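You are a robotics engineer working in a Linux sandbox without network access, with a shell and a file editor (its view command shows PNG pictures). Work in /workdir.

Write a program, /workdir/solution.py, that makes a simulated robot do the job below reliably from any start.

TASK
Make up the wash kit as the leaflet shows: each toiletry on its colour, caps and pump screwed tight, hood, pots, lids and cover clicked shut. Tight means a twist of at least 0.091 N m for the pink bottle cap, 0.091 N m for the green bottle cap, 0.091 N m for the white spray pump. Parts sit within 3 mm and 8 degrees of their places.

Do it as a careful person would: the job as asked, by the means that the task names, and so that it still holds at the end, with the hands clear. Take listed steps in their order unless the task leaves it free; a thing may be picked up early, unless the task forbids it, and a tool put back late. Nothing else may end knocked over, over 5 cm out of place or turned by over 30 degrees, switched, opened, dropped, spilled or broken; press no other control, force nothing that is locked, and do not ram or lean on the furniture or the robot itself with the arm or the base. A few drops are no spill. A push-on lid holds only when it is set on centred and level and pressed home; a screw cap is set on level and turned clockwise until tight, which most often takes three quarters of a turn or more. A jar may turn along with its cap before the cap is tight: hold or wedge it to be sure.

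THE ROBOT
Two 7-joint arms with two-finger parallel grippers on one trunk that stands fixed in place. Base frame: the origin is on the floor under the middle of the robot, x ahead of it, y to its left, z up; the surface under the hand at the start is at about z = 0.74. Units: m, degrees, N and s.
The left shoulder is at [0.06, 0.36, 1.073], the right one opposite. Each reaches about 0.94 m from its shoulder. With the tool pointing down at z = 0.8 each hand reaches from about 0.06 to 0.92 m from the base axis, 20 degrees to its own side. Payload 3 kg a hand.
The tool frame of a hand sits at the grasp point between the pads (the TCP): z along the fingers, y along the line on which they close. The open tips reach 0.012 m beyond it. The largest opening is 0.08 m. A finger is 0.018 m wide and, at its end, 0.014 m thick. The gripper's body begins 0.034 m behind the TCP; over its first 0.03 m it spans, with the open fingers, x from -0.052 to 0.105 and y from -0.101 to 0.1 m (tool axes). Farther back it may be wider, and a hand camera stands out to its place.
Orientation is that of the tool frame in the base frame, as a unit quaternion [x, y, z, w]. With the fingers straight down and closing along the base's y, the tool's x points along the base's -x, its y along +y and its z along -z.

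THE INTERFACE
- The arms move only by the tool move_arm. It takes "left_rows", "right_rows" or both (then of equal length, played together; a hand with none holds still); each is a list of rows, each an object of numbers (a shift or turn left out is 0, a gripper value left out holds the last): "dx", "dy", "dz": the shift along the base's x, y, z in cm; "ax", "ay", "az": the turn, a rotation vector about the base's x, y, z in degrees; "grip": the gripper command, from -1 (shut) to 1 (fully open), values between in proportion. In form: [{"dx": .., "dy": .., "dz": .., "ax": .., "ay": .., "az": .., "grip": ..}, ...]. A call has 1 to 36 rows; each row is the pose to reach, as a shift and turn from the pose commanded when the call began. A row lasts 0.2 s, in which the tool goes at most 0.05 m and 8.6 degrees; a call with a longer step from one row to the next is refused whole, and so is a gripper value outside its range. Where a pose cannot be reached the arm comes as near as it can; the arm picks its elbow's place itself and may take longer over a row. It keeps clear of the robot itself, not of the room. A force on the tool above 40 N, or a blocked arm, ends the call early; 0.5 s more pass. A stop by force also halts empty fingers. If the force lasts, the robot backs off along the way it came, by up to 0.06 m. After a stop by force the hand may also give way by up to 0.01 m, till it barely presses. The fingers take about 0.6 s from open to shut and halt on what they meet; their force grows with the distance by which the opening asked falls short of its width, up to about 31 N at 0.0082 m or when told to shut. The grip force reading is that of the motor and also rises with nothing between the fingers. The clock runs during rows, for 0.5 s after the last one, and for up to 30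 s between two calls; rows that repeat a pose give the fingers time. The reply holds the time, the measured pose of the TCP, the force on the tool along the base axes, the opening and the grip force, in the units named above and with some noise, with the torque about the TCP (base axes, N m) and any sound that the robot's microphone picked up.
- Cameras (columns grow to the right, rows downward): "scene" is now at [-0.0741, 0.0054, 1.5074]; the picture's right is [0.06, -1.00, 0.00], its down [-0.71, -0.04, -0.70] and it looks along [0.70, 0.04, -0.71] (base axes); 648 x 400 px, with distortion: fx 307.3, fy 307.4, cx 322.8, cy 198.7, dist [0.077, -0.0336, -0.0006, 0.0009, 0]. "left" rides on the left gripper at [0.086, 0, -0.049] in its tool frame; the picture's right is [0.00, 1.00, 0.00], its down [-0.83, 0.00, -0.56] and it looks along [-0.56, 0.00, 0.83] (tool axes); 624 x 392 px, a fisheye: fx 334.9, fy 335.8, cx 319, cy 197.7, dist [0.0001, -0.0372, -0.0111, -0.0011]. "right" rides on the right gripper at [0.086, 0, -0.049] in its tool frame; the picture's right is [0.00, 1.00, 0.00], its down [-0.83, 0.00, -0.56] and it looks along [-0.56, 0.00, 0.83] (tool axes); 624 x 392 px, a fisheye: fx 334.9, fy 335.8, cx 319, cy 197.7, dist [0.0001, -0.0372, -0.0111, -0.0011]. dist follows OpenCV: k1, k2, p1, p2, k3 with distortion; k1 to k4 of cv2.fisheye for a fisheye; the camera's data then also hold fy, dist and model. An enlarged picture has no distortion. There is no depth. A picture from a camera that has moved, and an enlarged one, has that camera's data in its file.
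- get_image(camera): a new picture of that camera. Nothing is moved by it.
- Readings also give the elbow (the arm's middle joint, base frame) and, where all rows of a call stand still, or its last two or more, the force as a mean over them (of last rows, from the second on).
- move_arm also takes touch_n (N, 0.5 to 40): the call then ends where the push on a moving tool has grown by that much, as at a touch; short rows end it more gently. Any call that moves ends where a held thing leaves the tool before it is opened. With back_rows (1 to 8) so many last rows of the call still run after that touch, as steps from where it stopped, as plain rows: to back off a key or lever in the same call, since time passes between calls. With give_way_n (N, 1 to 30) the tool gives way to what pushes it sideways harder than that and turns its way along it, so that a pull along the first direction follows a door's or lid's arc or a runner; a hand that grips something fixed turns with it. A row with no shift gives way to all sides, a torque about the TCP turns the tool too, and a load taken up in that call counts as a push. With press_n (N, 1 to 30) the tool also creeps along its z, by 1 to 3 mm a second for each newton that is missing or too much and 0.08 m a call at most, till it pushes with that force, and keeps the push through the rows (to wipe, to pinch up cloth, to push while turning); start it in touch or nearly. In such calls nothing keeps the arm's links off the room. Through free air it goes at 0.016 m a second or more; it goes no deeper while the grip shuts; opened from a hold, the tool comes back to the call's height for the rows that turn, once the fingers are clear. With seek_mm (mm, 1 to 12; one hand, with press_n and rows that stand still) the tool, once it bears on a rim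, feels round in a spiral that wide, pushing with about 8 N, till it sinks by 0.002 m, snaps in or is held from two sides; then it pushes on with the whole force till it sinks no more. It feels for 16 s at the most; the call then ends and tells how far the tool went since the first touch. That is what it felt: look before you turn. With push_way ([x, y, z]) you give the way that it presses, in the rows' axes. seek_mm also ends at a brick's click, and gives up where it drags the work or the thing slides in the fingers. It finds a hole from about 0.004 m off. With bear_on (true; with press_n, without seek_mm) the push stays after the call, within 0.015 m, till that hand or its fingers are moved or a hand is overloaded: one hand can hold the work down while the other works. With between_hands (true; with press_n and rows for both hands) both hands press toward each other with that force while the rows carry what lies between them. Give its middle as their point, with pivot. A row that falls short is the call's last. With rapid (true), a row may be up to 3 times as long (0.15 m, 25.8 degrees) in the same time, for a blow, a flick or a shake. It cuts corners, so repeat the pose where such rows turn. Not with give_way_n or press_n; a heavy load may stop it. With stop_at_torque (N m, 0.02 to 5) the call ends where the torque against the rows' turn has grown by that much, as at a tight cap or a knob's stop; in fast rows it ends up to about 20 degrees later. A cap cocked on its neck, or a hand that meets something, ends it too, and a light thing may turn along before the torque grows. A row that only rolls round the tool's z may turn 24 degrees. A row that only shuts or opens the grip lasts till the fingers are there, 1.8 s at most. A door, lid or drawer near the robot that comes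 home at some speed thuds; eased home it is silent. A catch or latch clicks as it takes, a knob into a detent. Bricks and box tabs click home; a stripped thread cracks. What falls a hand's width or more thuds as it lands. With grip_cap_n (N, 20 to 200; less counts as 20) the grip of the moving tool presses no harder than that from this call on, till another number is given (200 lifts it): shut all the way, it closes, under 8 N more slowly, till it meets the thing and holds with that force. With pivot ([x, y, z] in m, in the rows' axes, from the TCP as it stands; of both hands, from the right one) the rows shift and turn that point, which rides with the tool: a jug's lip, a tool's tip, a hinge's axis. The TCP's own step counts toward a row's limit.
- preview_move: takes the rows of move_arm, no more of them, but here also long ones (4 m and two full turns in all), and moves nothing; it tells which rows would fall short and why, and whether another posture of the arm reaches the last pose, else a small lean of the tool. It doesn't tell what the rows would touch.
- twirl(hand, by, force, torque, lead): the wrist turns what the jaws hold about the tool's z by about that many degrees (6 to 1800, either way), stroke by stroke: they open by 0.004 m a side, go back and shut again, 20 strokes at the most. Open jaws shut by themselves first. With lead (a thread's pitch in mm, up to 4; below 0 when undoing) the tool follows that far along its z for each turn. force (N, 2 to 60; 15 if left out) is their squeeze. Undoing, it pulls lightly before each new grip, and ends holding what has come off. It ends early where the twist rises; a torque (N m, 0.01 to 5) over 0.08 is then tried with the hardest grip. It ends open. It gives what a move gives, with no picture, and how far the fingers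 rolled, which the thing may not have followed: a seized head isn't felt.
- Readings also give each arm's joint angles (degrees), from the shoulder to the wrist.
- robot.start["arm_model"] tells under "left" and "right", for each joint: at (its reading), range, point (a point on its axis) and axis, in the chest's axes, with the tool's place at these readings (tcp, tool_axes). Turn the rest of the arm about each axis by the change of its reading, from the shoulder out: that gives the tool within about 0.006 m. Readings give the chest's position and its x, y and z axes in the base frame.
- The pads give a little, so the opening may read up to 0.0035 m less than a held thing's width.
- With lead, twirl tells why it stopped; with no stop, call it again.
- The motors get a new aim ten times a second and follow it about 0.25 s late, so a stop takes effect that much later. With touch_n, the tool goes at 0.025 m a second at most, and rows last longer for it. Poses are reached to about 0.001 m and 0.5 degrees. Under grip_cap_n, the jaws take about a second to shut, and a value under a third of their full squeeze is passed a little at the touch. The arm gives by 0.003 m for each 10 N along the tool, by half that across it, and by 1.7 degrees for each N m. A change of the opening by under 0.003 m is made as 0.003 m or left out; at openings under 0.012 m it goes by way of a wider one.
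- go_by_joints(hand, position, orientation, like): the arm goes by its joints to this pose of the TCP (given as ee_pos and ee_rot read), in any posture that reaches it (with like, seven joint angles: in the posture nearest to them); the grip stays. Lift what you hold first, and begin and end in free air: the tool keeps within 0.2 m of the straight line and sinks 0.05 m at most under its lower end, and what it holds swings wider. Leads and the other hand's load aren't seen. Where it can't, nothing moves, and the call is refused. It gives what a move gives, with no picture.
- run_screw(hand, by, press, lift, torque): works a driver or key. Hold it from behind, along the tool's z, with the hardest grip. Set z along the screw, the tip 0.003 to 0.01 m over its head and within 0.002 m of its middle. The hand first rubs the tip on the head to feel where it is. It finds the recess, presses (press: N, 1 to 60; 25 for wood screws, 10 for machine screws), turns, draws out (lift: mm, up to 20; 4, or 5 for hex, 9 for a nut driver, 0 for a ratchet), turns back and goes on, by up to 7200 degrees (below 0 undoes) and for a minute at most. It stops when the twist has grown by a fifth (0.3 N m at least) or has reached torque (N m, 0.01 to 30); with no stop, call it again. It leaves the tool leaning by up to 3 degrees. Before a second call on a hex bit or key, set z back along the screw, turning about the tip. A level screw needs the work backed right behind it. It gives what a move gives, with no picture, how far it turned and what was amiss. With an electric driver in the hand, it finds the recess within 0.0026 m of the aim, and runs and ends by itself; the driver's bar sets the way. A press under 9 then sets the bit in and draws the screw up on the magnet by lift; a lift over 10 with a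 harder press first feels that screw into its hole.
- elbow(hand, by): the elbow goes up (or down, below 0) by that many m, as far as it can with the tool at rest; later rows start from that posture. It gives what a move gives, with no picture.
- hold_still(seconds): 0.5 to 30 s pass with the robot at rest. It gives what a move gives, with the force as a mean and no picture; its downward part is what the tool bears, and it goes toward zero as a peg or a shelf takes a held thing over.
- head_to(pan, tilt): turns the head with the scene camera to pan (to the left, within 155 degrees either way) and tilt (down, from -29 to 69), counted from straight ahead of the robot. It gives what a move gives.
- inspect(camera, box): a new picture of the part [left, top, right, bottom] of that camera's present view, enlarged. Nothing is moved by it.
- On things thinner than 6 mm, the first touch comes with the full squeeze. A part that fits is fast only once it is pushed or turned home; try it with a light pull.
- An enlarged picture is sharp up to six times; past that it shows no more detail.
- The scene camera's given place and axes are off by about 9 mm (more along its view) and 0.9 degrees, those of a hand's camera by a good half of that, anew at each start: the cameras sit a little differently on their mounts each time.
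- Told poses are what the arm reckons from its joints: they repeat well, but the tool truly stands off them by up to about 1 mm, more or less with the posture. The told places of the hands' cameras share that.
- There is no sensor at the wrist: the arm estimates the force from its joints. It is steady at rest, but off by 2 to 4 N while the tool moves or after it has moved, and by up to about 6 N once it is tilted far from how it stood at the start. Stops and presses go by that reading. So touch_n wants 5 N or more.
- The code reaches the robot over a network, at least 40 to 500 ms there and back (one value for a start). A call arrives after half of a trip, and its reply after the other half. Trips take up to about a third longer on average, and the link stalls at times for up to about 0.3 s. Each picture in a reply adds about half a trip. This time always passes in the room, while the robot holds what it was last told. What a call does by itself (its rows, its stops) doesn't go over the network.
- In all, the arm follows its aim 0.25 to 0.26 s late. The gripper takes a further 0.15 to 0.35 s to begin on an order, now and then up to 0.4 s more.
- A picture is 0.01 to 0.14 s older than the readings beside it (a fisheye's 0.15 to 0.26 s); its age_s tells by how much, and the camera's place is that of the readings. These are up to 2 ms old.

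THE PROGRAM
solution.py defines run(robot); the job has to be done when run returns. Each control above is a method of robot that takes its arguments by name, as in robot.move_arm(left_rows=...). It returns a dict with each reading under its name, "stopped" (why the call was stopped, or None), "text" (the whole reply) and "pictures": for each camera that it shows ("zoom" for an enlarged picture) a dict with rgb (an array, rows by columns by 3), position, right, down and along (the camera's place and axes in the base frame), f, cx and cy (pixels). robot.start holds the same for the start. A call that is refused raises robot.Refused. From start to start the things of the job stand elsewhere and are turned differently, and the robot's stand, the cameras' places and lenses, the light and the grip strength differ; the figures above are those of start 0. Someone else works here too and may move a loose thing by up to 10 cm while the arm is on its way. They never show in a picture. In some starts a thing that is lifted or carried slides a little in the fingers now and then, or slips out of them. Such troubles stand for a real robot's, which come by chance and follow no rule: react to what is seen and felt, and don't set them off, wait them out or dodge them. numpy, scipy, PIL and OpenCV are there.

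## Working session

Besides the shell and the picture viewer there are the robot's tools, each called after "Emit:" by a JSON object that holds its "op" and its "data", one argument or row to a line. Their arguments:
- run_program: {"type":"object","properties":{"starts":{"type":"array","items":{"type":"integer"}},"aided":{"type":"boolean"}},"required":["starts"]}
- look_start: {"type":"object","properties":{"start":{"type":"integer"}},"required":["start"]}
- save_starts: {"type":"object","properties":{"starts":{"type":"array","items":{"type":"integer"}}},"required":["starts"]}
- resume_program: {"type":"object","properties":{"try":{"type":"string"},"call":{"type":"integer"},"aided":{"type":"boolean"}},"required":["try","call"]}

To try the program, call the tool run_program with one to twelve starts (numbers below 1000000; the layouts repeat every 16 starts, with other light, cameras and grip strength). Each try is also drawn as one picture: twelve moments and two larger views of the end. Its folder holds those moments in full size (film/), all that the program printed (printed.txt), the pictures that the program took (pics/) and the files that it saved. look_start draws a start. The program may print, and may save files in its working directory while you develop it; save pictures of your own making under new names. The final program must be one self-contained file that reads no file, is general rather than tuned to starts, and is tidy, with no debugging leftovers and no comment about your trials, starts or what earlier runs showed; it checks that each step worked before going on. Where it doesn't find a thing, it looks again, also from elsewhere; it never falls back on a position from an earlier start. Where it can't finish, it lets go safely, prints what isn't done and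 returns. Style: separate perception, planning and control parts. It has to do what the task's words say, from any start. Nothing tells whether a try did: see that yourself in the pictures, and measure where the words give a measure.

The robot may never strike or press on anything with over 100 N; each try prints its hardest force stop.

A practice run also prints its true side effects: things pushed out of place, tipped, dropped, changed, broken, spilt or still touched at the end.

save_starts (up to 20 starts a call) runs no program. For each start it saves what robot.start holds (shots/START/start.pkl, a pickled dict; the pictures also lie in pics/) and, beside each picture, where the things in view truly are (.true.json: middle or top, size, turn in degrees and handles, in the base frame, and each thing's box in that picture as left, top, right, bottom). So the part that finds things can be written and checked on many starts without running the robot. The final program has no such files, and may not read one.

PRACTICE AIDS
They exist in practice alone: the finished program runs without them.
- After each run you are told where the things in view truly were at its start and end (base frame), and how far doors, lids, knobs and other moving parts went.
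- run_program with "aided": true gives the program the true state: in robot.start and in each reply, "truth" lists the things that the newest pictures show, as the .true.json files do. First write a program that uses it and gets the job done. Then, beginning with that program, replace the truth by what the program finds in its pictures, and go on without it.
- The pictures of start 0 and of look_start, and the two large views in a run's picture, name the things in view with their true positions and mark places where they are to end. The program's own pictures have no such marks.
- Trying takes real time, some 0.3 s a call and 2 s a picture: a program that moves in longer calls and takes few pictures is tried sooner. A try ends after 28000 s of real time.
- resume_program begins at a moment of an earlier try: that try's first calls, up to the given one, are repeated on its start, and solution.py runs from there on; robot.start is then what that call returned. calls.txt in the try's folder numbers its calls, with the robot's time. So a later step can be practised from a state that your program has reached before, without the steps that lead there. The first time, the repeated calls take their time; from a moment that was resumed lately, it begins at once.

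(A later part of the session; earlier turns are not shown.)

```bash
cd /workdir; cat src/0_head.py src/1_parts.py
```

```text
"""Makes up the travel wash kit in the leaflet's order, with two arms and their hand cameras.

Lengths are in mm, angles in degrees; a pose is a 4 x 4 matrix in the base frame.
The parts: geometry, the kit's shapes, perception, planning, control, and the job itself.
"""
import itertools
from dataclasses import dataclass

import cv2
import numpy as np
from scipy.ndimage import gaussian_filter1d, maximum_filter1d, uniform_filter1d
from scipy.optimize import least_squares
from scipy.spatial.transform import Rotation


class Trouble(Exception):
    """A step did not work out."""


# ======================================================================================
# Geometry
# ======================================================================================

def turn(axes, angles):
    return Rotation.from_euler(axes, angles, degrees=True).as_matrix()


def make_pose(place=(0, 0, 0), rotation=np.eye(3)):
    pose = np.eye(4)
    pose[:3, :3], pose[:3, 3] = rotation, place
    return pose


def upright(x=0.0, y=0.0, z=0.0, yaw=0.0):
    return make_pose((x, y, z), turn("z", yaw))


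def twist(vector):
    """The pose that shifts by vector[:3] and turns by the rotation vector vector[3:]."""
    return make_pose(vector[:3], Rotation.from_rotvec(vector[3:6], degrees=True).as_matrix())


def apply(pose, points):
    return np.asarray(points, float) @ pose[:3, :3].T + pose[:3, 3]


def inverse(pose):
    return make_pose(-pose[:3, 3] @ pose[:3, :3], pose[:3, :3].T)


def raised(pose, height):
    return upright(z=height) @ pose


def yaw_of(pose):
    return np.degrees(np.arctan2(pose[1, 0] - pose[0, 1], pose[0, 0] + pose[1, 1]))


def righted(pose):
    return upright(*pose[:3, 3], yaw_of(pose))


def tilt_of(pose):
    return np.degrees(np.arccos(np.clip(pose[2, 2], -1, 1)))


def wrap(angle, period=360):
    return (angle + period / 2) % period - period / 2


def distance(a, b):
    return np.linalg.norm(a[:3, 3] - b[:3, 3])


def offset(a, b):
    """How far apart two poses are, seen from above."""
    return np.linalg.norm(a[:2, 3] - b[:2, 3])


def turn_between(a, b):
    """The rotation vector, in base axes, that takes pose a to pose b."""
    return Rotation.from_matrix(b[:3, :3] @ a[:3, :3].T).as_rotvec(degrees=True)


def ramp(value, zero, one):
    return np.clip((value - zero) / (one - zero), 0, 1)


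# ======================================================================================
# The kit: each shape stands on its own z = 0, turned as in the case (x along the rows)
# ======================================================================================

NOMINAL_TABLE = 740.0
FLOOR, RIM, LEDGE = 4.0, 24.0, 13.4
DOT_RADIUS = 14.95
CELLS = {"pink": (-54, 27), "green": (0, 27), "blue": (54, 27),
         "orange": (-54, -27), "yellow": (0, -27), "black": (54, -27)}
SQUARE = 5


def ring(z, a, b=None, power=2, centre=(0, 0)):
    """A level outline: an ellipse, or with a higher power a rounded square."""
    angle = np.linspace(0, 2 * np.pi, 48, endpoint=False)
    c, s = np.cos(angle), np.sin(angle)
    size = (abs(c) ** power + abs(s) ** power) ** (-1 / power)
    return np.c_[centre[0] + a * size * c, centre[1] + (b or a) * size * s, np.full(48, z)]


def rectangle(z, a, b, centre=(0, 0)):
    return np.array([(centre[0] + i * a, centre[1] + j * b, z) for i, j in ((1, 1), (-1, 1), (-1, -1), (1, -1))], float)


def lathe(*profile, power=2):
    """A convex piece from (z, half width[, half depth]) steps."""
    return np.array([ring(*step, power=power) for step in profile])


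def block(z0, z1, a, b, centre=(0, 0)):
    return np.array([rectangle(z0, a, b, centre), rectangle(z1, a, b, centre)])


def frame_bars(z0, z1, a, b, thickness):
    h = thickness / 2
    return ([block(z0, z1, a, h, (0, s * (b - h))) for s in (1, -1)]
            + [block(z0, z1, h, b, (s * (a - h), 0)) for s in (1, -1)])


def resample(loop, step):
    """Points at even steps round a closed line."""
    closed = np.vstack([loop, loop[:1]])
    run = np.r_[0, np.cumsum(np.linalg.norm(np.diff(closed, axis=0), axis=1))]
    at = np.linspace(0, run[-1], max(4, int(np.ceil(run[-1] / step))), endpoint=False)
    return np.stack([np.interp(at, run, closed[:, k]) for k in range(3)], axis=1)


def surface(pieces, step):
    """Points on the sides and tops of convex pieces."""
    loops = []
    for piece in pieces:
        rings = list(piece) + [0 * piece[-1] + piece[-1].mean(axis=0)]
        for low, high in zip(rings, rings[1:]):
            count = int(np.ceil(np.linalg.norm(high - low, axis=1).min() / step)) or 1
            loops += [low + (high - low) * k / count for k in range(count)]
    return np.vstack([resample(loop, step) for loop in loops])


class Shape:
    """pieces: convex pieces that show in the colour; rims: (loop, what is inside it), seen from above;
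    others: pieces that only take up room; period: the turn after which it looks the same (0: round)."""

    def __init__(self, colour, period, pieces, rims=(), others=(), step=3.5):
        self.colour, self.period, self.pieces, self.rims = colour, period, list(pieces), list(rims)
        self.points = surface(self.pieces + list(others), step)
        corners = np.vstack([p.reshape(-1, 3) for p in self.pieces] + [loop for loop, _ in self.rims])
        self.corners = corners
        self.middle = (corners.min(axis=0) + corners.max(axis=0)) / 2
        self.radius = np.linalg.norm(corners - self.middle, axis=1).max()
        self.height = self.points[:, 2].max()
        self.box = np.c_[self.points.min(axis=0), self.points.max(axis=0)].reshape(1, 6)


def bottle_shape(colour):
    return Shape(colour, 0, [lathe((0, 20), (56.5, 20), (62.5, 10)), lathe((62.5, 10), (73.9, 10), (74.7, 9.2))],
                 [(ring(74.7, 6.9), "hollow")])


def pot_shape(colour):
    return Shape(colour, 0, [lathe((0, 21.4), (20.3, 21.6)), lathe((20.3, 18.2), (25.4, 18.2), (26.2, 17.2))],
                 [(ring(26.2, 15.3), "hollow")])


def cap_shape(colour, radius, height, bevel):
    return Shape(colour, 0, [lathe((0, radius), (height - bevel, radius), (height, radius - bevel))])


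def divider_shape(half_length):
    return Shape("blue", 180, [block(0, 18.8, half_length, 1.7)])


CASE = Shape("grey", 360, [],
             [(ring(FLOOR, DOT_RADIUS, centre=cell), colour) for colour, cell in CELLS.items()]
             + [(rectangle(RIM - 0.2, 79.1, 52.05), "hollow")],
             frame_bars(0, RIM, 82, 55, 3) + frame_bars(11, LEDGE, 85.7, 58.6, 3.6))
LONG_DIVIDER, SHORT_DIVIDER = divider_shape(78.5), divider_shape(51.5)
NOZZLE = Shape("white", 0, [lathe((8.0, 10), (9.7, 10)), lathe((9.7, 4.6), (16.1, 2.9))],
               [(ring(16.2, 1.2), "hollow")], [lathe((0, 6.9), (8, 6.9))], step=2.5)
PUMP = Shape("white", 0, [lathe((53.5, 13.6), (68.4, 13.7)), lathe((68.4, 9), (73.7, 9)), lathe((73.7, 6.5), (86.2, 6.5))],
             others=[lathe((0, 2), (53.5, 2))])
HOLDER = Shape("yellow", 90, [lathe((0, 22.8), (8.3, 23), power=SQUARE),
                              lathe((8.3, 20.3), (14.8, 20.3), (15.5, 19.5), power=SQUARE)],
               [(ring(15.4, 17.4, power=SQUARE), "hollow")])
SOAP = Shape("soap", 90, [lathe((0, 13.4), (3, 16.4), (18.1, 16.4), (21.1, 13.4), power=SQUARE)])
SOAP_LID = Shape("yellow", 90, [lathe((0, 23.1), (19.3, 23.2), (20.9, 21.6), power=SQUARE)])
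TUBE = Shape("black", 180, [lathe((37, 13.1, 12.2), (52, 14.2, 9.7)), lathe((52, 14.2, 9.7), (68, 16.5, 5.7)),
                            lathe((68, 16.5, 5.7), (84, 19, 1))],
             others=[lathe((0, 16.5), (15, 14.5), (17, 13), (37, 13)), block(84, 89, 19, 1)])
COVER = Shape("blue", 180, [block(98.3, 114.4, 29, 6.4)], others=[block(0, 98.3, 85.8, 58.9)], step=6)
RACK = Shape("wood", 360, [block(0, 8, 96, 58)], step=6)
STAND = Shape("wood", 360, [block(0, 8, 96, 26)], others=[lathe((8, 8), (65, 8)) + (67, 0, 0)], step=5)
RACK_PITCH = 40.0
LEAFLET_SLOPE = np.array([130.0, 0.0, 268.0])

SHAPES = {
    "long divider": LONG_DIVIDER, "first short divider": SHORT_DIVIDER, "second short divider": SHORT_DIVIDER,
    "pink bottle": bottle_shape("pink"), "green bottle": bottle_shape("green"), "blue bottle": bottle_shape("blue"),
    "first nozzle": NOZZLE, "second nozzle": NOZZLE, "pump": PUMP,
    "pink cap": cap_shape("pink", 13.7, 22.9, 1), "green cap": cap_shape("green", 13.7, 22.9, 1),
    "hood": cap_shape("blue", 11.8, 22.7, 0.8),
    "orange pot": pot_shape("orange"), "soap holder": HOLDER, "tube": TUBE,
    "soap": SOAP, "purple pot": pot_shape("purple"),
    "soap lid": SOAP_LID, "pot lid": cap_shape("purple", 21.7, 12.3, 1.7), "cover": COVER,
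    "case": CASE, "rack": RACK, "stand": STAND,
}
RACK_HEIGHT = {LONG_DIVIDER: 8.0, SHORT_DIVIDER: 8.0, NOZZLE: 8.0, PUMP: 12.0}
```

```bash
cd /workdir; cat src/2_perception.py
```

```text
# ======================================================================================
# Perception
# ======================================================================================

TABLE_TINT = np.array([1.05, 1.0, 0.86], np.float32)
HUES = {  # hue, its tolerance, least and greatest saturation
    "pink": (340, 20, 0.22, 1.1), "soap": (0, 26, 0.10, 0.36), "green": (120, 35, 0.22, 1.1),
    "blue": (210, 22, 0.26, 1.1), "purple": (275, 30, 0.16, 1.1),
    "orange": (26, 7.5, 0.58, 1.1), "yellow": (47, 8, 0.48, 1.1),
}


def likeness(rgb, colour):
    """0 to 1: how well pixels (balanced, table brightness near 1) show a colour."""
    hsv = cv2.cvtColor(np.ascontiguousarray(rgb, np.float32), cv2.COLOR_RGB2HSV)
    hue, saturation, value = hsv[..., 0], hsv[..., 1], hsv[..., 2]
    if colour == "black":
        return ramp(value, 0.42, 0.30) * ramp(saturation * value, 0.13, 0.08)
    if colour == "white":
        return ramp(saturation, 0.155, 0.115) * ramp(value, 0.5, 0.65)
    if colour == "paper":
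        return ramp(saturation, 0.155, 0.125) * ramp(value, 0.8, 0.9)
    middle, tolerance, least, most = HUES[colour]
    return (ramp(abs(wrap(hue - middle)), 1.2 * tolerance, 0.8 * tolerance) * ramp(value, 0.04, 0.1)
            * ramp(saturation, 0.85 * least, 1.15 * least) * ramp(saturation, most + 0.05, most - 0.05))


def told_pose(picture):
    axes = np.array([picture["right"], picture["down"], picture["along"]]).T
    return make_pose(1000 * np.array(picture["position"]), Rotation.from_matrix(axes).as_matrix())


class Camera:
    """A hand's camera, with what has been learnt of its mount, lens and colour cast."""

    def __init__(self, picture, tool):
        self.lens = picture
        self.told_mount = inverse(tool) @ told_pose(picture)
        self.mount_error, self.focus, self.gain = np.eye(4), 1.0, None

    @property
    def mount(self):
        return self.told_mount @ self.mount_error

    def balance(self, rgb):
        """Learns the colour cast from a picture that is mostly table."""
        pixels = rgb.reshape(-1, 3).astype(np.float32)
        table = pixels[(pixels.max(axis=1) < 248) & (pixels[:, 1] > 0.7 * np.median(pixels[:, 1]))
                       & (pixels[:, 2] < 0.95 * pixels[:, 1])]
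        self.gain = TABLE_TINT / np.median(table / table[:, 1:2], axis=0)

    def box_round(self, tool, points):
        """The part of the fisheye picture that holds the points."""
        local = apply(inverse(tool @ self.mount), points)
        aside = np.hypot(local[:, 0], local[:, 1]) + 1e-9
        angle = np.minimum(np.arctan2(aside, local[:, 2]), 1.0)
        bent = angle * np.polyval(list(self.lens["dist"])[::-1] + [1], angle ** 2)
        pixels = local[:, :2] * (self.lens["f"] * bent / aside)[:, None] + (self.lens["cx"], self.lens["cy"])
        size = np.array(self.lens["rgb"].shape[1::-1])
        low = np.clip(pixels.min(axis=0), 0, size - 60)
        high = np.clip(np.maximum(pixels.max(axis=0), low + 60), 0, size)
        return [int(v) for v in (*low, *high)]


class View:
    """An enlarged picture, which has no distortion."""

    def __init__(self, picture, camera):
        if camera.gain is None:
            camera.balance(picture["rgb"])
        self.picture, self.camera, self.told = picture, camera, told_pose(picture)
        image = cv2.GaussianBlur(picture["rgb"].astype(np.float32), (0, 0), 0.8) * camera.gain
        self.image = image / np.percentile(image[::4, ::4, 1], 80)
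        self.size = np.array(image.shape[1::-1])
        self.centre = np.array([picture["cx"], picture["cy"]])

    @property
    def pose(self):
        return self.told @ self.camera.mount_error

    @property
    def focal(self):
        return self.picture["f"] * self.camera.focus

    def project(self, points):
        local = apply(inverse(self.pose), points)
        return self.centre + self.focal * local[..., :2] / np.maximum(local[..., 2:], 5)

    def depth(self, points):
        return apply(inverse(self.pose), points)[..., 2]

    def scale(self, point):
        """Pixels for each mm at a point."""
        return self.focal / max(self.depth(point), 5)

    def on_level(self, pixel, z):
        eye = self.pose
        ray = eye[:3, :3] @ np.r_[(np.asarray(pixel) - self.centre) / self.focal, 1]
        return eye[:3, 3] + ray * (z - eye[2, 3]) / min(ray[2], -0.05)

    def holds(self, pixels, margin=0):
        return ((pixels >= margin) & (pixels < self.size - margin)).all(axis=-1)

    def sample(self, pixels):
        pixels = pixels.astype(np.float32)
        return cv2.remap(self.image, pixels[..., 0], pixels[..., 1], cv2.INTER_LINEAR, borderMode=cv2.BORDER_REPLICATE)

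    def hidden(self, points, clutter):
        """Which of the points lie behind a cloud of other points."""
        if clutter is None or not len(points):
            return np.zeros(len(points), bool)
        cell = 2.5 * self.scale(points.mean(axis=0))
        nearest = np.full((self.size / cell).astype(int) + 1, 1e4, np.float32)
        pixels, depth = self.project(clutter), self.depth(clutter)
        seen = self.holds(pixels) & (depth > 20)
        np.minimum.at(nearest, tuple((pixels[seen] / cell).astype(int).T), depth[seen])
        nearest = cv2.morphologyEx(nearest, cv2.MORPH_OPEN, np.ones((3, 3)))
        index = (np.clip(self.project(points), 0, self.size - 1) / cell).astype(int)
        return nearest[tuple(index.T)] < self.depth(points) - 4


@dataclass
class Edges:
    """Points on a shape's outline (in its own frame), and where a picture shows them."""
    points: np.ndarray
    normals: np.ndarray
    pixels: np.ndarray
    strength: np.ndarray

    def misfit(self, view, pose):
        """How far, in mm, each point lies outside its edge in the picture."""
        places = apply(pose, self.points)
        return ((view.project(places) - self.pixels) * self.normals).sum(axis=1) * view.depth(places) / view.focal


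@dataclass
class Sighting:
    pose: np.ndarray
    support: float
    edges: Edges = None


def outline(view, shape, pose, clutter=None):
    """The points of a shape at which a picture should show edges, their outward normals, and what lies inside."""
    loops = []
    for piece in shape.pieces:
        corners = piece.reshape(-1, 3)
        hull = cv2.convexHull(view.project(apply(pose, corners)).astype(np.float32), returnPoints=False)
        loops.append((corners[hull[:, 0]], shape.colour))
    hulls = [view.project(apply(pose, loop)).astype(np.float32) for loop, _ in loops]
    points, normals, kinds = [], [], []
    for k, (loop, kind) in enumerate(loops + shape.rims):
        length = np.linalg.norm(loop - np.roll(loop, 1, axis=0), axis=1).sum()
        local = resample(loop, min(shape.radius / 18, length / 16))
        pixels = view.project(apply(pose, local))
        way = np.roll(pixels, -1, axis=0) - np.roll(pixels, 1, axis=0)
        way *= np.sign(cv2.contourArea(pixels.astype(np.float32), True)) / (np.linalg.norm(way, axis=1)[:, None] + 1e-9)
        keep = view.holds(pixels, 4)
        for m, hull in enumerate(hulls if k < len(hulls) else []):
            if m != k:
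                keep &= [cv2.pointPolygonTest(hull, tuple(pixel), True) < -1 for pixel in pixels]
        points.append(local[keep])
        normals.append(way[keep, ::-1] * (1, -1))
        kinds += [kind] * keep.sum()
    points, normals, kinds = np.vstack(points), np.vstack(normals), np.array(kinds)
    seen = ~view.hidden(apply(pose, points), clutter)
    return points[seen], normals[seen], kinds[seen]


def edge_scores(view, pixels, normals, kinds, steps):
    """For steps along each normal: how much the picture there looks like the edge that is expected."""
    strips = view.sample(pixels[:, None] + steps[None, :, None] * normals[:, None])
    slope = gaussian_filter1d(strips, 2, axis=1, order=1) / (uniform_filter1d(strips.max(axis=2), 9, axis=1) + 0.15)[..., None]
    scores = np.linalg.norm(slope, axis=2)
    for kind in set(kinds):
        rows = kinds == kind
        if kind == "hollow":
            scores[rows] *= slope[rows].sum(axis=2) > 0
        else:
            like = uniform_filter1d(likeness(strips[rows], kind), 5, axis=1)
            scores[rows] *= np.roll(like, 6, axis=1) * (1 - 0.7 * np.roll(like, -6, axis=1))
    scores[:, :6] = scores[:, -6:] = 0
    return np.sqrt(scores / (scores + 0.04))


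def match_edges(view, shape, pose, span, clutter=None, vote=False):
    """Finds the shape's edges within span mm; with vote, round the common shift that suits most of them."""
    points, normals, kinds = outline(view, shape, pose, clutter)
    if len(points) < 12:
        return None
    pixels = view.project(apply(pose, points))
    reach = max(span * view.scale(apply(pose, shape.middle)), 2.0)
    steps = np.arange(-np.ceil(1.5 * reach) - 4, np.ceil(1.5 * reach) + 4.1, 0.5)
    scores = edge_scores(view, pixels, normals, kinds, steps)
    rows, expected = np.arange(len(points)), np.zeros(len(points))
    if vote:
        grid = np.linspace(-reach, reach, 21)
        shifts = np.array(list(itertools.product(grid, grid)))
        broad = maximum_filter1d(scores, int(reach / 3) | 1, axis=1)
        columns = np.rint(2 * (shifts @ normals.T - steps[0])).astype(int)
        votes = (broad[rows, columns] ** 2).sum(axis=1) * (1 - 0.05 * (shifts ** 2).sum(axis=1) / reach ** 2)
        expected, reach = normals @ shifts[votes.argmax()], max(reach / 3, 2.0)
    best = (scores * np.exp(-0.5 * ((steps - expected[:, None]) / reach) ** 4)).argmax(axis=1)
    return Edges(points, normals, pixels + steps[best, None] * normals, ramp(scores[rows, best], 0.15, 0.45))


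def fit_shape(view, shape, guess, sigma, span, clutter=None, axes=np.eye(3)):
    """Refines a pose on a picture's edges. sigma tells how far it may shift and turn along the given axes."""
    about = make_pose(apply(guess, shape.middle), axes)
    sigma = np.array(sigma, float)
    change = np.zeros(6)

    def moved(vector):
        return about @ twist(vector) @ inverse(about) @ guess

    fine = max(0.25, 1.0 / view.scale(about[:3, 3]))
    for k, width in enumerate((span, max(span / 3, 3 * fine), 3 * fine, 2 * fine)):
        edges = match_edges(view, shape, moved(change), width, clutter, vote=k == 0)
        if edges is None:
            return Sighting(guess, 0.0)
        for softness in (1.0, 0.5, 0.3, 0.3):
            misfit = edges.misfit(view, moved(change))
            slopes = np.stack([(edges.misfit(view, moved(change + 0.01 * e)) - misfit) / 0.01 for e in np.eye(6)], axis=1)
            weights = edges.strength / (1 + (misfit / (softness * width)) ** 2) ** 2 * 12 / len(misfit) / (0.4 * fine) ** 2
            normal = slopes.T @ (slopes * weights[:, None]) + np.diag(sigma ** -2)
            change -= np.linalg.solve(normal, slopes.T @ (weights * misfit) + change / sigma ** 2)
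    close = abs(edges.misfit(view, moved(change))) < 1.6 * fine
    return Sighting(moved(change), float(np.mean(close * edges.strength)), edges)


def standing(shape, shift=10.0, height=0.3):
    """The sigma of a thing that stands on a known level."""
    return shift, shift, height, 0.05, 0.05, 10.0 if shape.period else 0.01


def silhouette(view, shape, pose, shrink):
    """A template that rewards the shape's colour inside its outline and punishes it round about."""
    hulls = [cv2.convexHull(view.project(apply(pose, piece.reshape(-1, 3))).astype(np.float32))[:, 0] * shrink
             for piece in shape.pieces]
    corner = np.floor(np.vstack(hulls).min(axis=0)) - 5
    inside = np.zeros((np.vstack(hulls).max(axis=0) - corner + 6).astype(int)[::-1], np.uint8)
    for hull in hulls:
        cv2.fillConvexPoly(inside, np.rint(16 * (hull - corner)).astype(np.int32), 1, shift=4)
    border = cv2.dilate(inside, np.ones((9, 9))) - cv2.dilate(inside, np.ones((3, 3)))
    return (inside / inside.sum() - border / border.sum()).astype(np.float32), corner


def rough_places(view, shape, level, yaws):
    """Poses, best first, at which a standing shape covers a patch of its colour."""
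    mask = likeness(view.image, shape.colour)
    _, _, stats, centres = cv2.connectedComponentsWithStats((mask > 0.5).astype(np.uint8))
    found = []
    for (left, top, width, height, area), centre in zip(stats[1:], centres[1:]):
        middle = view.on_level(centre, level + shape.middle[2])
        extent = shape.radius * view.scale(middle)
        if area < max(12, 0.03 * extent ** 2) or view.depth(middle) > 900:
            continue
        shrink = min(1.0, max(24 / extent, 1.0 / view.scale(middle)))
        small = cv2.resize(mask, None, fx=shrink, fy=shrink, interpolation=cv2.INTER_AREA)
        options = []
        for yaw in yaws:
            pose = upright(*middle[:2], level, yaw)
            for _ in range(2):
                template, corner = silhouette(view, shape, pose, shrink)
                rim = np.array(template.shape[::-1])
                if rim.max() > 700:
                    break
                padded = cv2.copyMakeBorder(small, rim[1], rim[1], rim[0], rim[0], cv2.BORDER_CONSTANT)
                low = (np.array([left, top]) * shrink).astype(int)
                high = (np.array([left + width, top + height]) * shrink).astype(int) + 2 * rim
                response = cv2.matchTemplate(padded[low[1]:high[1], low[0]:high[0]], template, cv2.TM_CCORR)
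                _, score, _, at = cv2.minMaxLoc(response)
                anchor = apply(pose, shape.middle)
                place = view.on_level(view.project(anchor) + (low + at - rim - corner) / shrink, anchor[2])
                pose = upright(*(place - anchor)[:2]) @ pose
                if np.linalg.norm(place - anchor) < 0.3 * shape.radius:
                    options.append((score, pose))
                    break
        found += sorted(options, key=lambda option: -option[0])[:1]
    return [pose for score, pose in sorted(found, key=lambda option: -option[0]) if score > 0.3]


def detect(view, shape, level, clutter=None, most=4):
    """Sightings of a standing shape anywhere in a picture, best first."""
    yaws = np.arange(0, shape.period, 270 / shape.radius) - 90 - shape.period / 2 if shape.period else [-90]
    sightings = []
    for pose in rough_places(view, shape, level, yaws)[:most]:
        if view.holds(view.project(apply(pose, shape.corners))).mean() > 0.7:
            sightings.append(fit_shape(view, shape, pose, standing(shape), 4, clutter))
    return sorted(sightings, key=lambda sighting: -sighting.support)


def detect_case(view, level, slack=0.3):
    """The case, found by the pattern of its coloured dots."""
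    dots = {}
    for colour in CELLS:
        _, _, stats, centres = cv2.connectedComponentsWithStats((likeness(view.image, colour) > 0.5).astype(np.uint8))
        places = [view.on_level(centre, level + FLOOR) for centre in centres[1:]]
        dots[colour] = [place[:2] for place, area in zip(places, stats[1:, 4]) if 200 < area / view.scale(place) ** 2 < 1200]
    best, best_score = None, 3.0
    for first, second in itertools.combinations(CELLS, 2):
        for a, b in itertools.product(dots[first], dots[second]):
            u, v = b - a, np.subtract(CELLS[second], CELLS[first])
            yaw = np.degrees(np.arctan2(u[1], u[0]) - np.arctan2(v[1], v[0]))
            pose = upright(*(a + b) / 2, level, yaw) @ upright(*-np.add(CELLS[first], CELLS[second]) / 2)
            score = sum(max([ramp(np.linalg.norm(apply(pose, (*cell, 0))[:2] - dot), 15, 3) for dot in dots[colour]] + [0])
                        for colour, cell in CELLS.items())
            if score > best_score:
                best, best_score = pose, score
    if best is None:
        return None
    walls = apply(best, CASE.points)
    sigma = (10, 10, slack, 0.1 * slack, 0.1 * slack, 5)
    rough = fit_shape(view, CASE, best, sigma, 8, walls)
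    return fit_shape(view, CASE, rough.pose, sigma, 2, apply(rough.pose, CASE.points))


def calibrate(camera, sightings, level, slack):
    """Adjusts a camera's mount and focus so that its views of the case agree. Returns the case's pose and the rest error."""
    first = sightings[0][1].pose

    def misfits(values):
        camera.mount_error, camera.focus = twist(values[:6]), 1 + values[6] / 100
        case = upright(values[7], values[8], level + slack * values[9], values[10])
        return np.concatenate([s.edges.misfit(view, case) * s.edges.strength for view, s in sightings] + [values[[6, 9]]])

    values = np.r_[np.zeros(7), first[:2, 3], 0, yaw_of(first)]
    for softness in (3.0, 0.5, 0.2):
        values = least_squares(misfits, values, loss="soft_l1", f_scale=softness).x
    error = float(np.median(abs(misfits(values))))
    return upright(values[7], values[8], level + slack * values[9], values[10]), error


def confirm(views, shape, pose, clutter):
    """A pose as all the views that show it agree on it, and how well they bear it out."""
    sightings = []
    for view in views:
        corners = apply(pose, shape.corners)
        if (view.holds(view.project(corners)) & ~view.hidden(corners, clutter)).mean() > 0.75:
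            sightings.append(fit_shape(view, shape, pose, standing(shape, 2), 3, clutter))
    if not sightings:
        return Sighting(pose, 0.0)
    best = max(sightings, key=lambda sighting: sighting.support)
    return Sighting(best.pose, (sum(s.support for s in sightings) + 0.3) / (len(sightings) + 0.5))


def leaflet_points(views, level):
    """Points on the leaflet, which leans back behind the work: a large patch of paper white."""
    feet = {}
    for view in views:
        _, labels, stats, _ = cv2.connectedComponentsWithStats((likeness(view.image, "paper")[::4, ::4] > 0.5).astype(np.uint8))
        for label in np.flatnonzero(stats[1:, 4] > 250) + 1:
            places = np.array([view.on_level(4 * pixel[::-1], level) for pixel in np.argwhere(labels == label)])
            if places[:, 0].min() > 800:
                for x, y, _ in places:
                    feet[round(y / 10)] = min(feet.get(round(y / 10), x), x)
    rise = np.linspace(0, 1, 25)[:, None] * LEAFLET_SLOPE
    return np.vstack([np.zeros((0, 3))] + [(x, 10 * k, level) + rise for k, x in feet.items() if x < 1080])


def label_yaw(view, pose):
    """The yaw of a bottle, from the edges of its label; None if neither shows."""
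    angles = np.arange(0, 360, 2.0)
    around = np.c_[np.cos(np.radians(angles)), np.sin(np.radians(angles)), 0 * angles]
    foot = pose[:3, 3]
    points = foot + 20 * around[None] + np.arange(26, 50, 2)[:, None, None] * (0, 0, 1)
    saturation = cv2.cvtColor(view.sample(view.project(points)), cv2.COLOR_RGB2HSV)[..., 1]
    white = ramp(np.percentile(saturation, 35, axis=0), 0.3, 0.2)
    toward = view.pose[:3, 3] - foot
    seen = around[:, :2] @ toward[:2] / np.linalg.norm(toward[:2]) > 0.4
    if not 5 < white[seen].sum() < seen.sum() - 3:
        return None
    errors = [abs((abs(wrap(angles - centre)) < 52) - white)[seen].sum() for centre in np.arange(360)]
    return wrap(np.argmin(gaussian_filter1d(errors, 1.5, mode="wrap")) + 90.0)
```

```bash
cd /workdir; cat src/3_planning.py src/4_control.py
```

```text
# ======================================================================================
# Planning
# ======================================================================================

DOWN = np.diag([-1.0, 1.0, -1.0])
TIP, FINGER_HALF = 13.0, 9.0
CAMERA_PLACE, CAMERA_SLANT = np.array([86.0, 0.0, -49.0]), 34.06
UPPER_ARM, FOREARM, WRIST_OFFSET, HAND_LENGTH = 326.6, 392.8, 88.0, 207.0
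BODY = np.array([  # boxes in the tool's frame, for y > 0: x from, to; y from, to; z from, to
    (-19, 19, -102, 102, -48, -34), (-24, 24, -102, 102, -66, -48), (-32, 32, -102, 102, -126, -66),
    (-53, -24, -21, 21, -77, -39), (72, 110, -15, 15, -86, -46), (24, 91, -7, 7, -104, -68),
    (-48, 48, -48, 48, -280, -100)], float)
FINGER = np.array([(-9, 9, 0, 14, -7, 8), (-10.5, 10.5, 0, 20, -16, -7), (-10.5, 10.5, 0, 26.5, -35, -16)], float)


def attitude(heading, pitch=0.0, roll=0.0):
    """The tool's axes. At heading 0 the camera is on the robot's side; pitch turns the fingers away from it."""
    return turn("ZYX", (heading, -pitch, roll)) @ DOWN


def angles_of(tool):
    return Rotation.from_matrix(tool[:3, :3] @ DOWN).as_euler("ZYX", degrees=True) * (1, -1, 1)


def hand_boxes(opening):
    return np.vstack([BODY, FINGER + np.array([0, 0, 1, 1, 0, 0]) * opening / 2])


def finger_points(opening):
    boxes = FINGER + np.array([0, 0, 1, 1, 0, 0]) * opening / 2
    points = surface([block(z0, z1 + (TIP - z1) * (z1 > 0), x1, (y1 - y0) / 2, (0, (y0 + y1) / 2)) for _, x1, y0, y1, z0, z1 in boxes], 1.5)
    return np.vstack([points, points * (1, -1, 1)])


def box_gaps(points, boxes):
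    """The distance of each point to the nearest box; below 0 inside one."""
    gaps = np.maximum(boxes[:, 0::2] - points[:, None], points[:, None] - boxes[:, 1::2])
    return (np.linalg.norm(np.maximum(gaps, 0), axis=2) + np.minimum(gaps.max(axis=2), 0)).min(axis=1)


class Reach:
    """What an arm can do, with its elbow up."""

    def __init__(self, sign):
        self.sign, self.shoulder = sign, np.array([60.0, 360.0 * sign, 1073.0])

    def bearing(self, place):
        return np.degrees(np.arctan2(*(place - self.shoulder)[1::-1]))

    def posture(self, tool):
        """How far the wrist is from the shoulder, its roll from mid-range, and its bend."""
        axis = tool[:3, 2]
        hinge = tool[:3, 3] - HAND_LENGTH * axis - self.shoulder
        across = np.r_[hinge[:2], 0] / np.linalg.norm(hinge[:2])
        for _ in range(5):
            wrist = hinge - WRIST_OFFSET * across
            span, level = np.linalg.norm(wrist), np.linalg.norm(wrist[:2])
            corner = np.arccos(min(1.0, (span ** 2 + FOREARM ** 2 - UPPER_ARM ** 2) / (2 * span * FOREARM)))
            slope = np.arctan2(wrist[2], level) - corner - np.radians(12)
            forearm = np.r_[np.cos(slope) * wrist[:2] / level, np.sin(slope)]
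            aside = forearm - (forearm @ axis) * axis
            across = across + 2 * aside / np.linalg.norm(aside)
            across = across - (across @ axis) * axis
            across /= np.linalg.norm(across)
        roll = np.degrees(np.arctan2(across @ tool[:3, 1], -across @ tool[:3, 0]))
        return span, wrap(roll - 45 * self.sign), np.degrees(np.arcsin(np.linalg.norm(aside)))

    def cost(self, tool):
        span, roll, bend = self.posture(tool)
        if span > 714 or abs(roll) > 150 or bend < 9:
            return np.inf
        return 3 * ramp(span, 680, 714) ** 2 + 3 * ramp(abs(roll), 100, 150) ** 2 + 3 * ramp(bend, 25, 9) ** 2

    def unwound(self, tool):
        """The tool's angles, with the heading counted the way that the wrist turns to get there."""
        angles = angles_of(tool)
        near = self.bearing(tool[:3, 3]) - self.posture(tool)[1] - 45 * self.sign
        angles[0] = near + wrap(angles[0] - near)
        return angles

    def between(self, start, end, fractions):
        first, last = self.unwound(start), self.unwound(end)
        return [make_pose(start[:3, 3] + f * (end - start)[:3, 3], attitude(*first + f * (last - first))) for f in fractions]

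    def sweep(self, start, end):
        """The length of a move, and the angle that it turns."""
        return distance(start, end), abs(self.unwound(end) - self.unwound(start)).sum()


class Obstacles:
    """Points on things, and the table."""

    def __init__(self, points, table):
        self.points, self.table = points, table

    def near(self, place, radius):
        return Obstacles(self.points[np.linalg.norm(self.points[:, :2] - place[:2], axis=1) < radius], self.table)

    def gap(self, frame, boxes, enough=30.0):
        """How far boxes in a frame (mirrored in its y) are from the nearest thing."""
        up = frame[2, :3] * (1, -np.sign(frame[2, 1]), 1)
        lowest = frame[2, 3] + np.minimum(boxes[:, 0::2] * up, boxes[:, 1::2] * up).sum(axis=1).min()
        local = apply(inverse(frame), self.points[self.points[:, 2] > lowest - enough])
        local[:, 1] = abs(local[:, 1])
        local = local[((local > boxes[:, 0::2].min(axis=0) - enough) & (local < boxes[:, 1::2].max(axis=0) + enough)).all(axis=1)]
        return min(box_gaps(local, boxes).min(initial=enough), lowest - self.table)

    def hand_gap(self, tool, opening, lifts=(0,), enough=8.0):
        """The least room round the hand as it comes straight down to a pose."""
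        boxes, least = hand_boxes(opening), enough
        for lift in lifts:
            least = min(least, self.gap(raised(tool, lift), boxes, enough))
            if least < 0:
                break
        return least

    def shade(self, eye, points):
        """The share of the points that cannot be seen from a place."""
        rays = points - eye
        lengths = np.linalg.norm(rays, axis=1)
        along = (self.points - eye) @ (rays / lengths[:, None]).T
        aside = ((self.points - eye) ** 2).sum(axis=1)[:, None] - along ** 2
        return ((aside < 9) & (along > 0) & (along < lengths - 5)).any(axis=0).mean()


def cheapest(options, cost, most=1):
    """The best of (least cost, option) pairs by a further cost, which is worked out only where it can matter."""
    best = []
    for least, option in sorted(options, key=lambda pair: pair[0]):
        if least == np.inf or len(best) >= most and least >= best[most - 1][0]:
            break
        best = sorted(best + [(least + cost(option), option)], key=lambda pair: pair[0])
    return [pair for pair in best[:most] if pair[0] < np.inf]


def room_cost(gap, wanted=6.0, least=0.5):
    return 12 * ramp(gap, wanted, 0) ** 2 if gap >= least else np.inf


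def viewpoint(target, heading, slant, span):
    """The tool's pose at which its camera looks at a point, slant degrees off the vertical."""
    axes = attitude(heading, slant - CAMERA_SLANT)
    along = np.array([-np.sin(np.radians(CAMERA_SLANT)), 0, np.cos(np.radians(CAMERA_SLANT))])
    return make_pose(target - axes @ (span * along + CAMERA_PLACE), axes)


def plan_look(reach, obstacles, points, heading, slant, span, screens=None):
    """A free pose, near the one asked for, from which the points can be seen past the screens."""
    target = points.mean(axis=0)
    obstacles, screens = obstacles.near(target, span + 250), (screens or obstacles).near(target, span)
    options = []
    for swing, lean, farther in itertools.product(range(-180, 180, 20), (0, -12, 10), (0, 35, 80)):
        tool = viewpoint(target, heading + swing, slant + lean, span + farther)
        options.append((abs(swing) / 40 + abs(lean) / 12 + farther / 50 + reach.cost(tool), tool))

    def cost(tool):
        return (room_cost(obstacles.hand_gap(tool, 80, enough=18), 18, 10)
                + 8 * screens.shade(apply(tool, CAMERA_PLACE), points[::max(1, len(points) // 16)]))

    best = cheapest(options, cost)
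    if not best:
        raise Trouble("there is no place to look from")
    return best[0][1]


def plan_way(reach, obstacles, start, end, opening, load=None, margin=12.0):
    """Up, across and down, as low as is clear. load: the box of what is held, and its pose in the tool's frame."""
    length, angle = reach.sweep(start, end)
    fractions = np.linspace(0, 1, int(max(length / 20, angle / 10)) + 2)

    def clear(tool):
        if load and obstacles.gap(tool @ load[1], load[0], margin) < margin:
            return False
        return obstacles.hand_gap(tool, opening, enough=margin) >= margin

    low = min(start[2, 3], end[2, 3])
    for height in np.arange(low, low + 330, 10):
        corners = [raised(pose, max(height - pose[2, 3], 0)) for pose in (start, end)]
        if all(clear(tool) for tool in reach.between(*corners, fractions)):
            return corners + [end]
    raise Trouble("there is no free way")


@dataclass
class Hold:
    """A way to take a thing. spots: where the fingertips come down to, in its own frame; turns: headings
    of the hand in that frame; drop: how far above its seat it has to be let go for the fingers to fit."""
    width: float
    spots: tuple
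    turns: tuple = (0,)
    pitches: tuple = (0,)
    drop: float = 0.0
    play: float = 14.0
    squeeze: float = 5.5
    release: float = 7.0


@dataclass
class Transfer:
    """grasp: the tool in the thing's frame; spins: the turns about its axis that are applied at its source and goal."""
    hold: Hold
    grasp: np.ndarray
    spins: tuple


def fingertips_at(point, heading, pitch):
    """The tool's pose at which the lowest edge of the fingers is at a point."""
    axes = attitude(heading, pitch)
    corner = axes @ (FINGER_HALF * np.sign(pitch), 0, TIP)
    contact = axes @ (0.7 * FINGER_HALF * np.clip(pitch / 25, -1, 1), 0, TIP)
    return make_pose(point - np.r_[contact[:2], corner[2]], axes)


def best_spin(reach, obstacles, pose, period, grasp, opening):
    """Of the turns that leave a thing looking the same, the one at which a grasp is easiest, after its cost."""
    def tool(spin):
        return pose @ upright(yaw=spin) @ grasp

    options = [(reach.cost(tool(spin)) + abs(wrap(angles_of(tool(spin))[0] - reach.bearing(pose[:3, 3]))) / 200, spin)
               for spin in range(0, 360, period or 15)]
    best = cheapest(options, lambda spin: room_cost(obstacles.hand_gap(tool(spin), opening, (0, 12, 25, 40, 60, 85))))
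    return best[0] if best else (np.inf, 0)


def plan_transfers(reach, obstacles, source, goal, period, holds):
    """Ways to take a thing from one pose to another, best first."""
    options = [(abs(pitch) / 15 + hold.drop / 5 + k / 10, Transfer(hold, fingertips_at(np.array(spot), heading, pitch), ()))
               for hold in holds for k, spot in enumerate(hold.spots) for heading in hold.turns for pitch in hold.pitches]
    at_source, at_goal = obstacles.near(source[:3, 3], 330), obstacles.near(goal[:3, 3], 330)

    def cost(way):
        put = best_spin(reach, at_goal, raised(goal, way.hold.drop), period, way.grasp, way.hold.width + way.hold.release)
        take = best_spin(reach, at_source, source, period, way.grasp, way.hold.width + way.hold.play) if put[0] < np.inf else put
        way.spins = take[1], put[1]
        return take[0] + put[0]

    return [way for _, way in cheapest(options, cost, 3)]


def way_in(shape, goal, entry):
    """The poses through which a thing goes down to a seat. A divider enters one end first, and is leaned on that end."""
    if shape not in (LONG_DIVIDER, SHORT_DIVIDER):
        return [raised(goal, entry + 3)]
    steps = ((-1.5, -3, -9), (-1.5, 2.5, -3.5), (1, 3, -2), (1, 4, 4), (0.3, 8, 8))
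    return [goal @ twist((shift, 0, entry - (first + last) / 2, 0, np.degrees((first - last) / 2 / shape.box[0, 1]), 0))
            for shift, first, last in steps]


def plan_push(reach, obstacles, top, opening):
    """The tool's poses, best first, at which its fingertips bear on a point."""
    options = []
    for heading, pitch in itertools.product(range(0, 360, 15), (0, 15, -15, 25, -25, 35, -35, 45, -45)):
        axes = attitude(heading, pitch)
        tool = make_pose(top - axes @ (FINGER_HALF * np.sign(pitch), 0, TIP), axes)
        options.append((reach.cost(tool) + abs(pitch) / 15 + abs(wrap(heading - reach.bearing(top))) / 200, tool))
    obstacles = obstacles.near(top, 330)
    return [tool for _, tool in cheapest(options, lambda tool: room_cost(obstacles.hand_gap(tool, opening, (-3, 12, 25, 40, 60))), 3)]


BEARINGS = np.array([np.cos(np.radians(np.arange(0, 360, 2))), np.sin(np.radians(np.arange(0, 360, 2)))])


def footprint(shape, *poses):
    """How far a thing, swept through poses, reaches along each bearing."""
    return np.max([(apply(pose, shape.points)[:, :2] @ BEARINGS).max(axis=0) for pose in poses], axis=0)


def floor_gap(first, second):
    """The distance between footprints; below 0 where they overlap."""
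    return (-first - np.roll(second, BEARINGS.shape[1] // 2, axis=-1)).max(axis=-1)


def free_spots(reach, shape, pose, footprints, room=32.0):
    """Poses on the table, the nearest first, at which a thing stands clear of all others."""
    grid = np.array(list(itertools.product(range(550, 800, 10), reach.sign * np.arange(-60, 560, 10))), float)
    grid = grid[np.linalg.norm(grid - reach.shoulder[:2], axis=1) < 740]
    shifts = grid - pose[:2, 3]
    prints = footprint(shape, pose) + shifts @ BEARINGS
    gaps = np.min([floor_gap(prints, other) for other in footprints], axis=0)
    costs = np.linalg.norm(shifts, axis=1) - 3 * np.minimum(gaps, 80)
    return [upright(*shifts[k]) @ pose for k in np.argsort(costs) if gaps[k] > room]


def rack_goal(reach, rack):
    """Where the rack has to be drawn for the long divider, its farthest, to be in reach."""
    for pull in range(0, 150, 5):
        goal = rack @ upright(y=-pull)
        if reach.posture(goal @ fingertips_at(np.array([0, RACK_PITCH, 16]), 0, 0))[0] < 706:
            break
    return goal


def case_goal(reaches, case, fixed, loose, reserved):
    """A pose near the case's own at which both hands reach all of it, with few things in the way."""
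    def strain(pose):
        spans = [reach.posture(fingertips_at(apply(pose, (*CELLS[cell], 70)), 0, 0))[0]
                 for reach, cell in zip(reaches, ("blue", "pink"))]
        return sum(12 * ramp(span, 675, 715) ** 2 + 100 * (span > 708) for span in spans) + (wrap(yaw_of(pose) + 90) / 15) ** 2

    def hindrance(pose):
        swept = footprint(CASE, case, pose)
        if min(floor_gap(footprint(CASE, pose), other) for other in fixed + [reserved]) < 12:
            return np.inf
        return (sum(np.inf for other in fixed if floor_gap(swept, other) < 3)
                + sum(2 for other in loose if floor_gap(swept, other) < 8))

    options = [(strain(case) - 2, case)]
    for x, y, yaw in itertools.product(range(630, 720, 10), range(-45, 46, 15), range(-104, -75, 7)):
        pose = upright(x, y, case[2, 3], yaw)
        options.append((strain(pose) + offset(pose, case) / 60 + abs(wrap(yaw - yaw_of(case))) / 40, pose))
    best = cheapest(options, hindrance)
    return best[0][1] if best else case


class World:
    """Where the things are. The poses of those in the case are kept relative to it."""

    def __init__(self):
        self.poses, self.packed, self.scenery = {}, set(), np.zeros((0, 3))

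    def put(self, name, pose):
        if name == "case":
            for part in self.packed:
                self.poses[part] = pose @ inverse(self.poses["case"]) @ self.poses[part]
        self.poses[name] = pose

    def cloud(self, *without):
        return np.vstack([self.scenery] + [apply(pose, SHAPES[name].points) for name, pose in self.poses.items() if name not in without])

    def footprints(self, *without):
        return {name: footprint(SHAPES[name], pose) for name, pose in self.poses.items() if name not in without}
# ======================================================================================
# Control
# ======================================================================================

DEAD_BAND = np.array([0.65, 0.65, 0.65, 0.3, 0.3, 0.3])
GIVE, DRIFT = 0.62, 0.11  # mm for each newton of downward push: upward, and away from the shoulder


class Dropped(Trouble):
    """What the hand held has left it."""


class Arm:
    """One arm with its gripper and camera."""

    def __init__(self, robot, side):
        self.robot, self.side = robot, side
        self.reach = Reach(1 if side == "left" else -1)
        self.read(robot.start)
        self.camera = Camera(robot.start["pictures"][side], self.pose)
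        self.aim, self.table = self.pose, NOMINAL_TABLE

    def read(self, reply):
        def value(name):
            return np.array(reply[f"{self.side}_{name}"], float)

        self.pose = make_pose(1000 * value("ee_pos"), Rotation.from_quat(value("ee_rot")).as_matrix())
        self.width, self.force, self.torque = 1000 * float(value("gripper_width")), value("wrist_force"), value("wrist_torque")
        self.reply, self.stopped = reply, reply["stopped"]

    def reckon(self, aim):
        """Keeps track of the commanded pose, which the arm follows within a dead band."""
        gap = 0.9 * np.clip(np.r_[(aim - self.pose)[:3, 3], turn_between(self.pose, aim)], -DEAD_BAND, DEAD_BAND)
        self.aim = make_pose(self.pose[:3, 3] + gap[:3], twist(gap)[:3, :3] @ self.pose[:3, :3])

    def row(self, pose):
        steps = (*(pose - self.aim)[:3, 3] / 10, *turn_between(self.aim, pose))
        return dict(zip(("dx", "dy", "dz", "ax", "ay", "az"), map(float, steps)))

    def play(self, poses, opening=None, wait=0, **options):
        rows = [self.row(pose) for pose in poses]
        if opening is not None:
            rows[wait]["grip"] = float(np.clip(opening / 40 - 1, -1, 1))
        self.read(self.robot.move_arm(**{f"{self.side}_rows": rows}, **options))
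        self.reckon(poses[-1])
        if any("out of reach" in key for key in self.reply):
            raise Trouble(f"the {self.side} hand fell short")

    def can_reach(self, corners):
        poses = [pose for start, end in zip([self.aim] + corners, corners)
                 for pose in self.reach.between(start, end, np.linspace(0, 1, 2 + int(self.reach.sweep(start, end)[1] / 60))[1:])]
        reply = self.robot.preview_move(**{f"{self.side}_rows": [self.row(pose) for pose in poses]})
        return not any("fall short" in key for key in reply)

    def move(self, *corners, speed=200.0, opening=None):
        """Goes through poses in straight, eased lines, in free air. The fingers move from the first pose on."""
        poses, wait = [], None
        for start, end in zip((self.aim,) + corners, corners):
            length, angle = self.reach.sweep(start, end)
            if length + angle > 0.05:
                count = int(np.ceil(max(length / speed * 5, angle / 7.5) + 1.05))
                pace = np.minimum(np.minimum(np.arange(1, count + 1), np.arange(count, 0, -1)), 2.0)
                poses += self.reach.between(start, end, np.cumsum(pace) / pace.sum())
            wait = len(poses) if wait is None else wait
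        poses.append(corners[-1])
        for first in range(0, len(poses), 36):
            self.play(poses[first:first + 36], opening if first <= wait < first + 36 else None, wait - first)
            if self.stopped:
                raise Trouble(f"the {self.side} hand was stopped: {self.stopped}")

    def settle(self, pose, within=0.35):
        """Comes up to a pose afresh until the dead band leaves the tool close to it."""
        for attempt in range(6):
            if offset(self.pose, pose) < within:
                break
            self.play([upright(*3 * turn("z", 45 + 90 * attempt)[:2, 0], 3) @ pose, pose, pose])

    def feel(self, *corners, speed=12.0, force=6.0):
        """Goes slowly through poses, or until it touches. Tells whether it touched."""
        poses = []
        for start, end in zip((self.aim,) + corners, corners):
            count = int(np.clip(np.ceil(distance(start, end) / speed * 5), 2, 36 // len(corners)))
            poses += self.reach.between(start, end, np.linspace(0, 1, count + 1)[1:])
        self.play(poses, touch_n=force)
        return bool(self.stopped)

    def grip(self, opening):
        self.play([self.aim], opening)

    def bear(self, poses, force, **options):
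        """Goes through poses, whatever their height, while it pushes down. Tells whether something clicked."""
        inward = -DRIFT * force * turn("z", self.reach.bearing(self.pose[:3, 3]))[:2, 0]
        poses = [upright(*inward, self.aim[2, 3] - pose[2, 3]) @ pose for pose in poses]
        self.play(poses, press_n=force, push_way=[0, 0, -1], **options)
        if not self.stopped:
            self.aim = raised(poses[-1], self.pose[2, 3] - GIVE * self.force[2] - poses[-1][2, 3])
        return any(sound in self.reply["text"] for sound in ("click", "snap"))

    def ease(self, pose):
        """Takes the push off again."""
        self.bear([pose] * 6, 4)
        self.play([raised(pose, self.pose[2, 3] - pose[2, 3])])

    def look(self, points):
        """An enlarged picture that holds the points."""
        reply = self.robot.inspect(camera=self.side, box=self.camera.box_round(self.pose, points))
        return View(reply["pictures"]["zoom"], self.camera)
```

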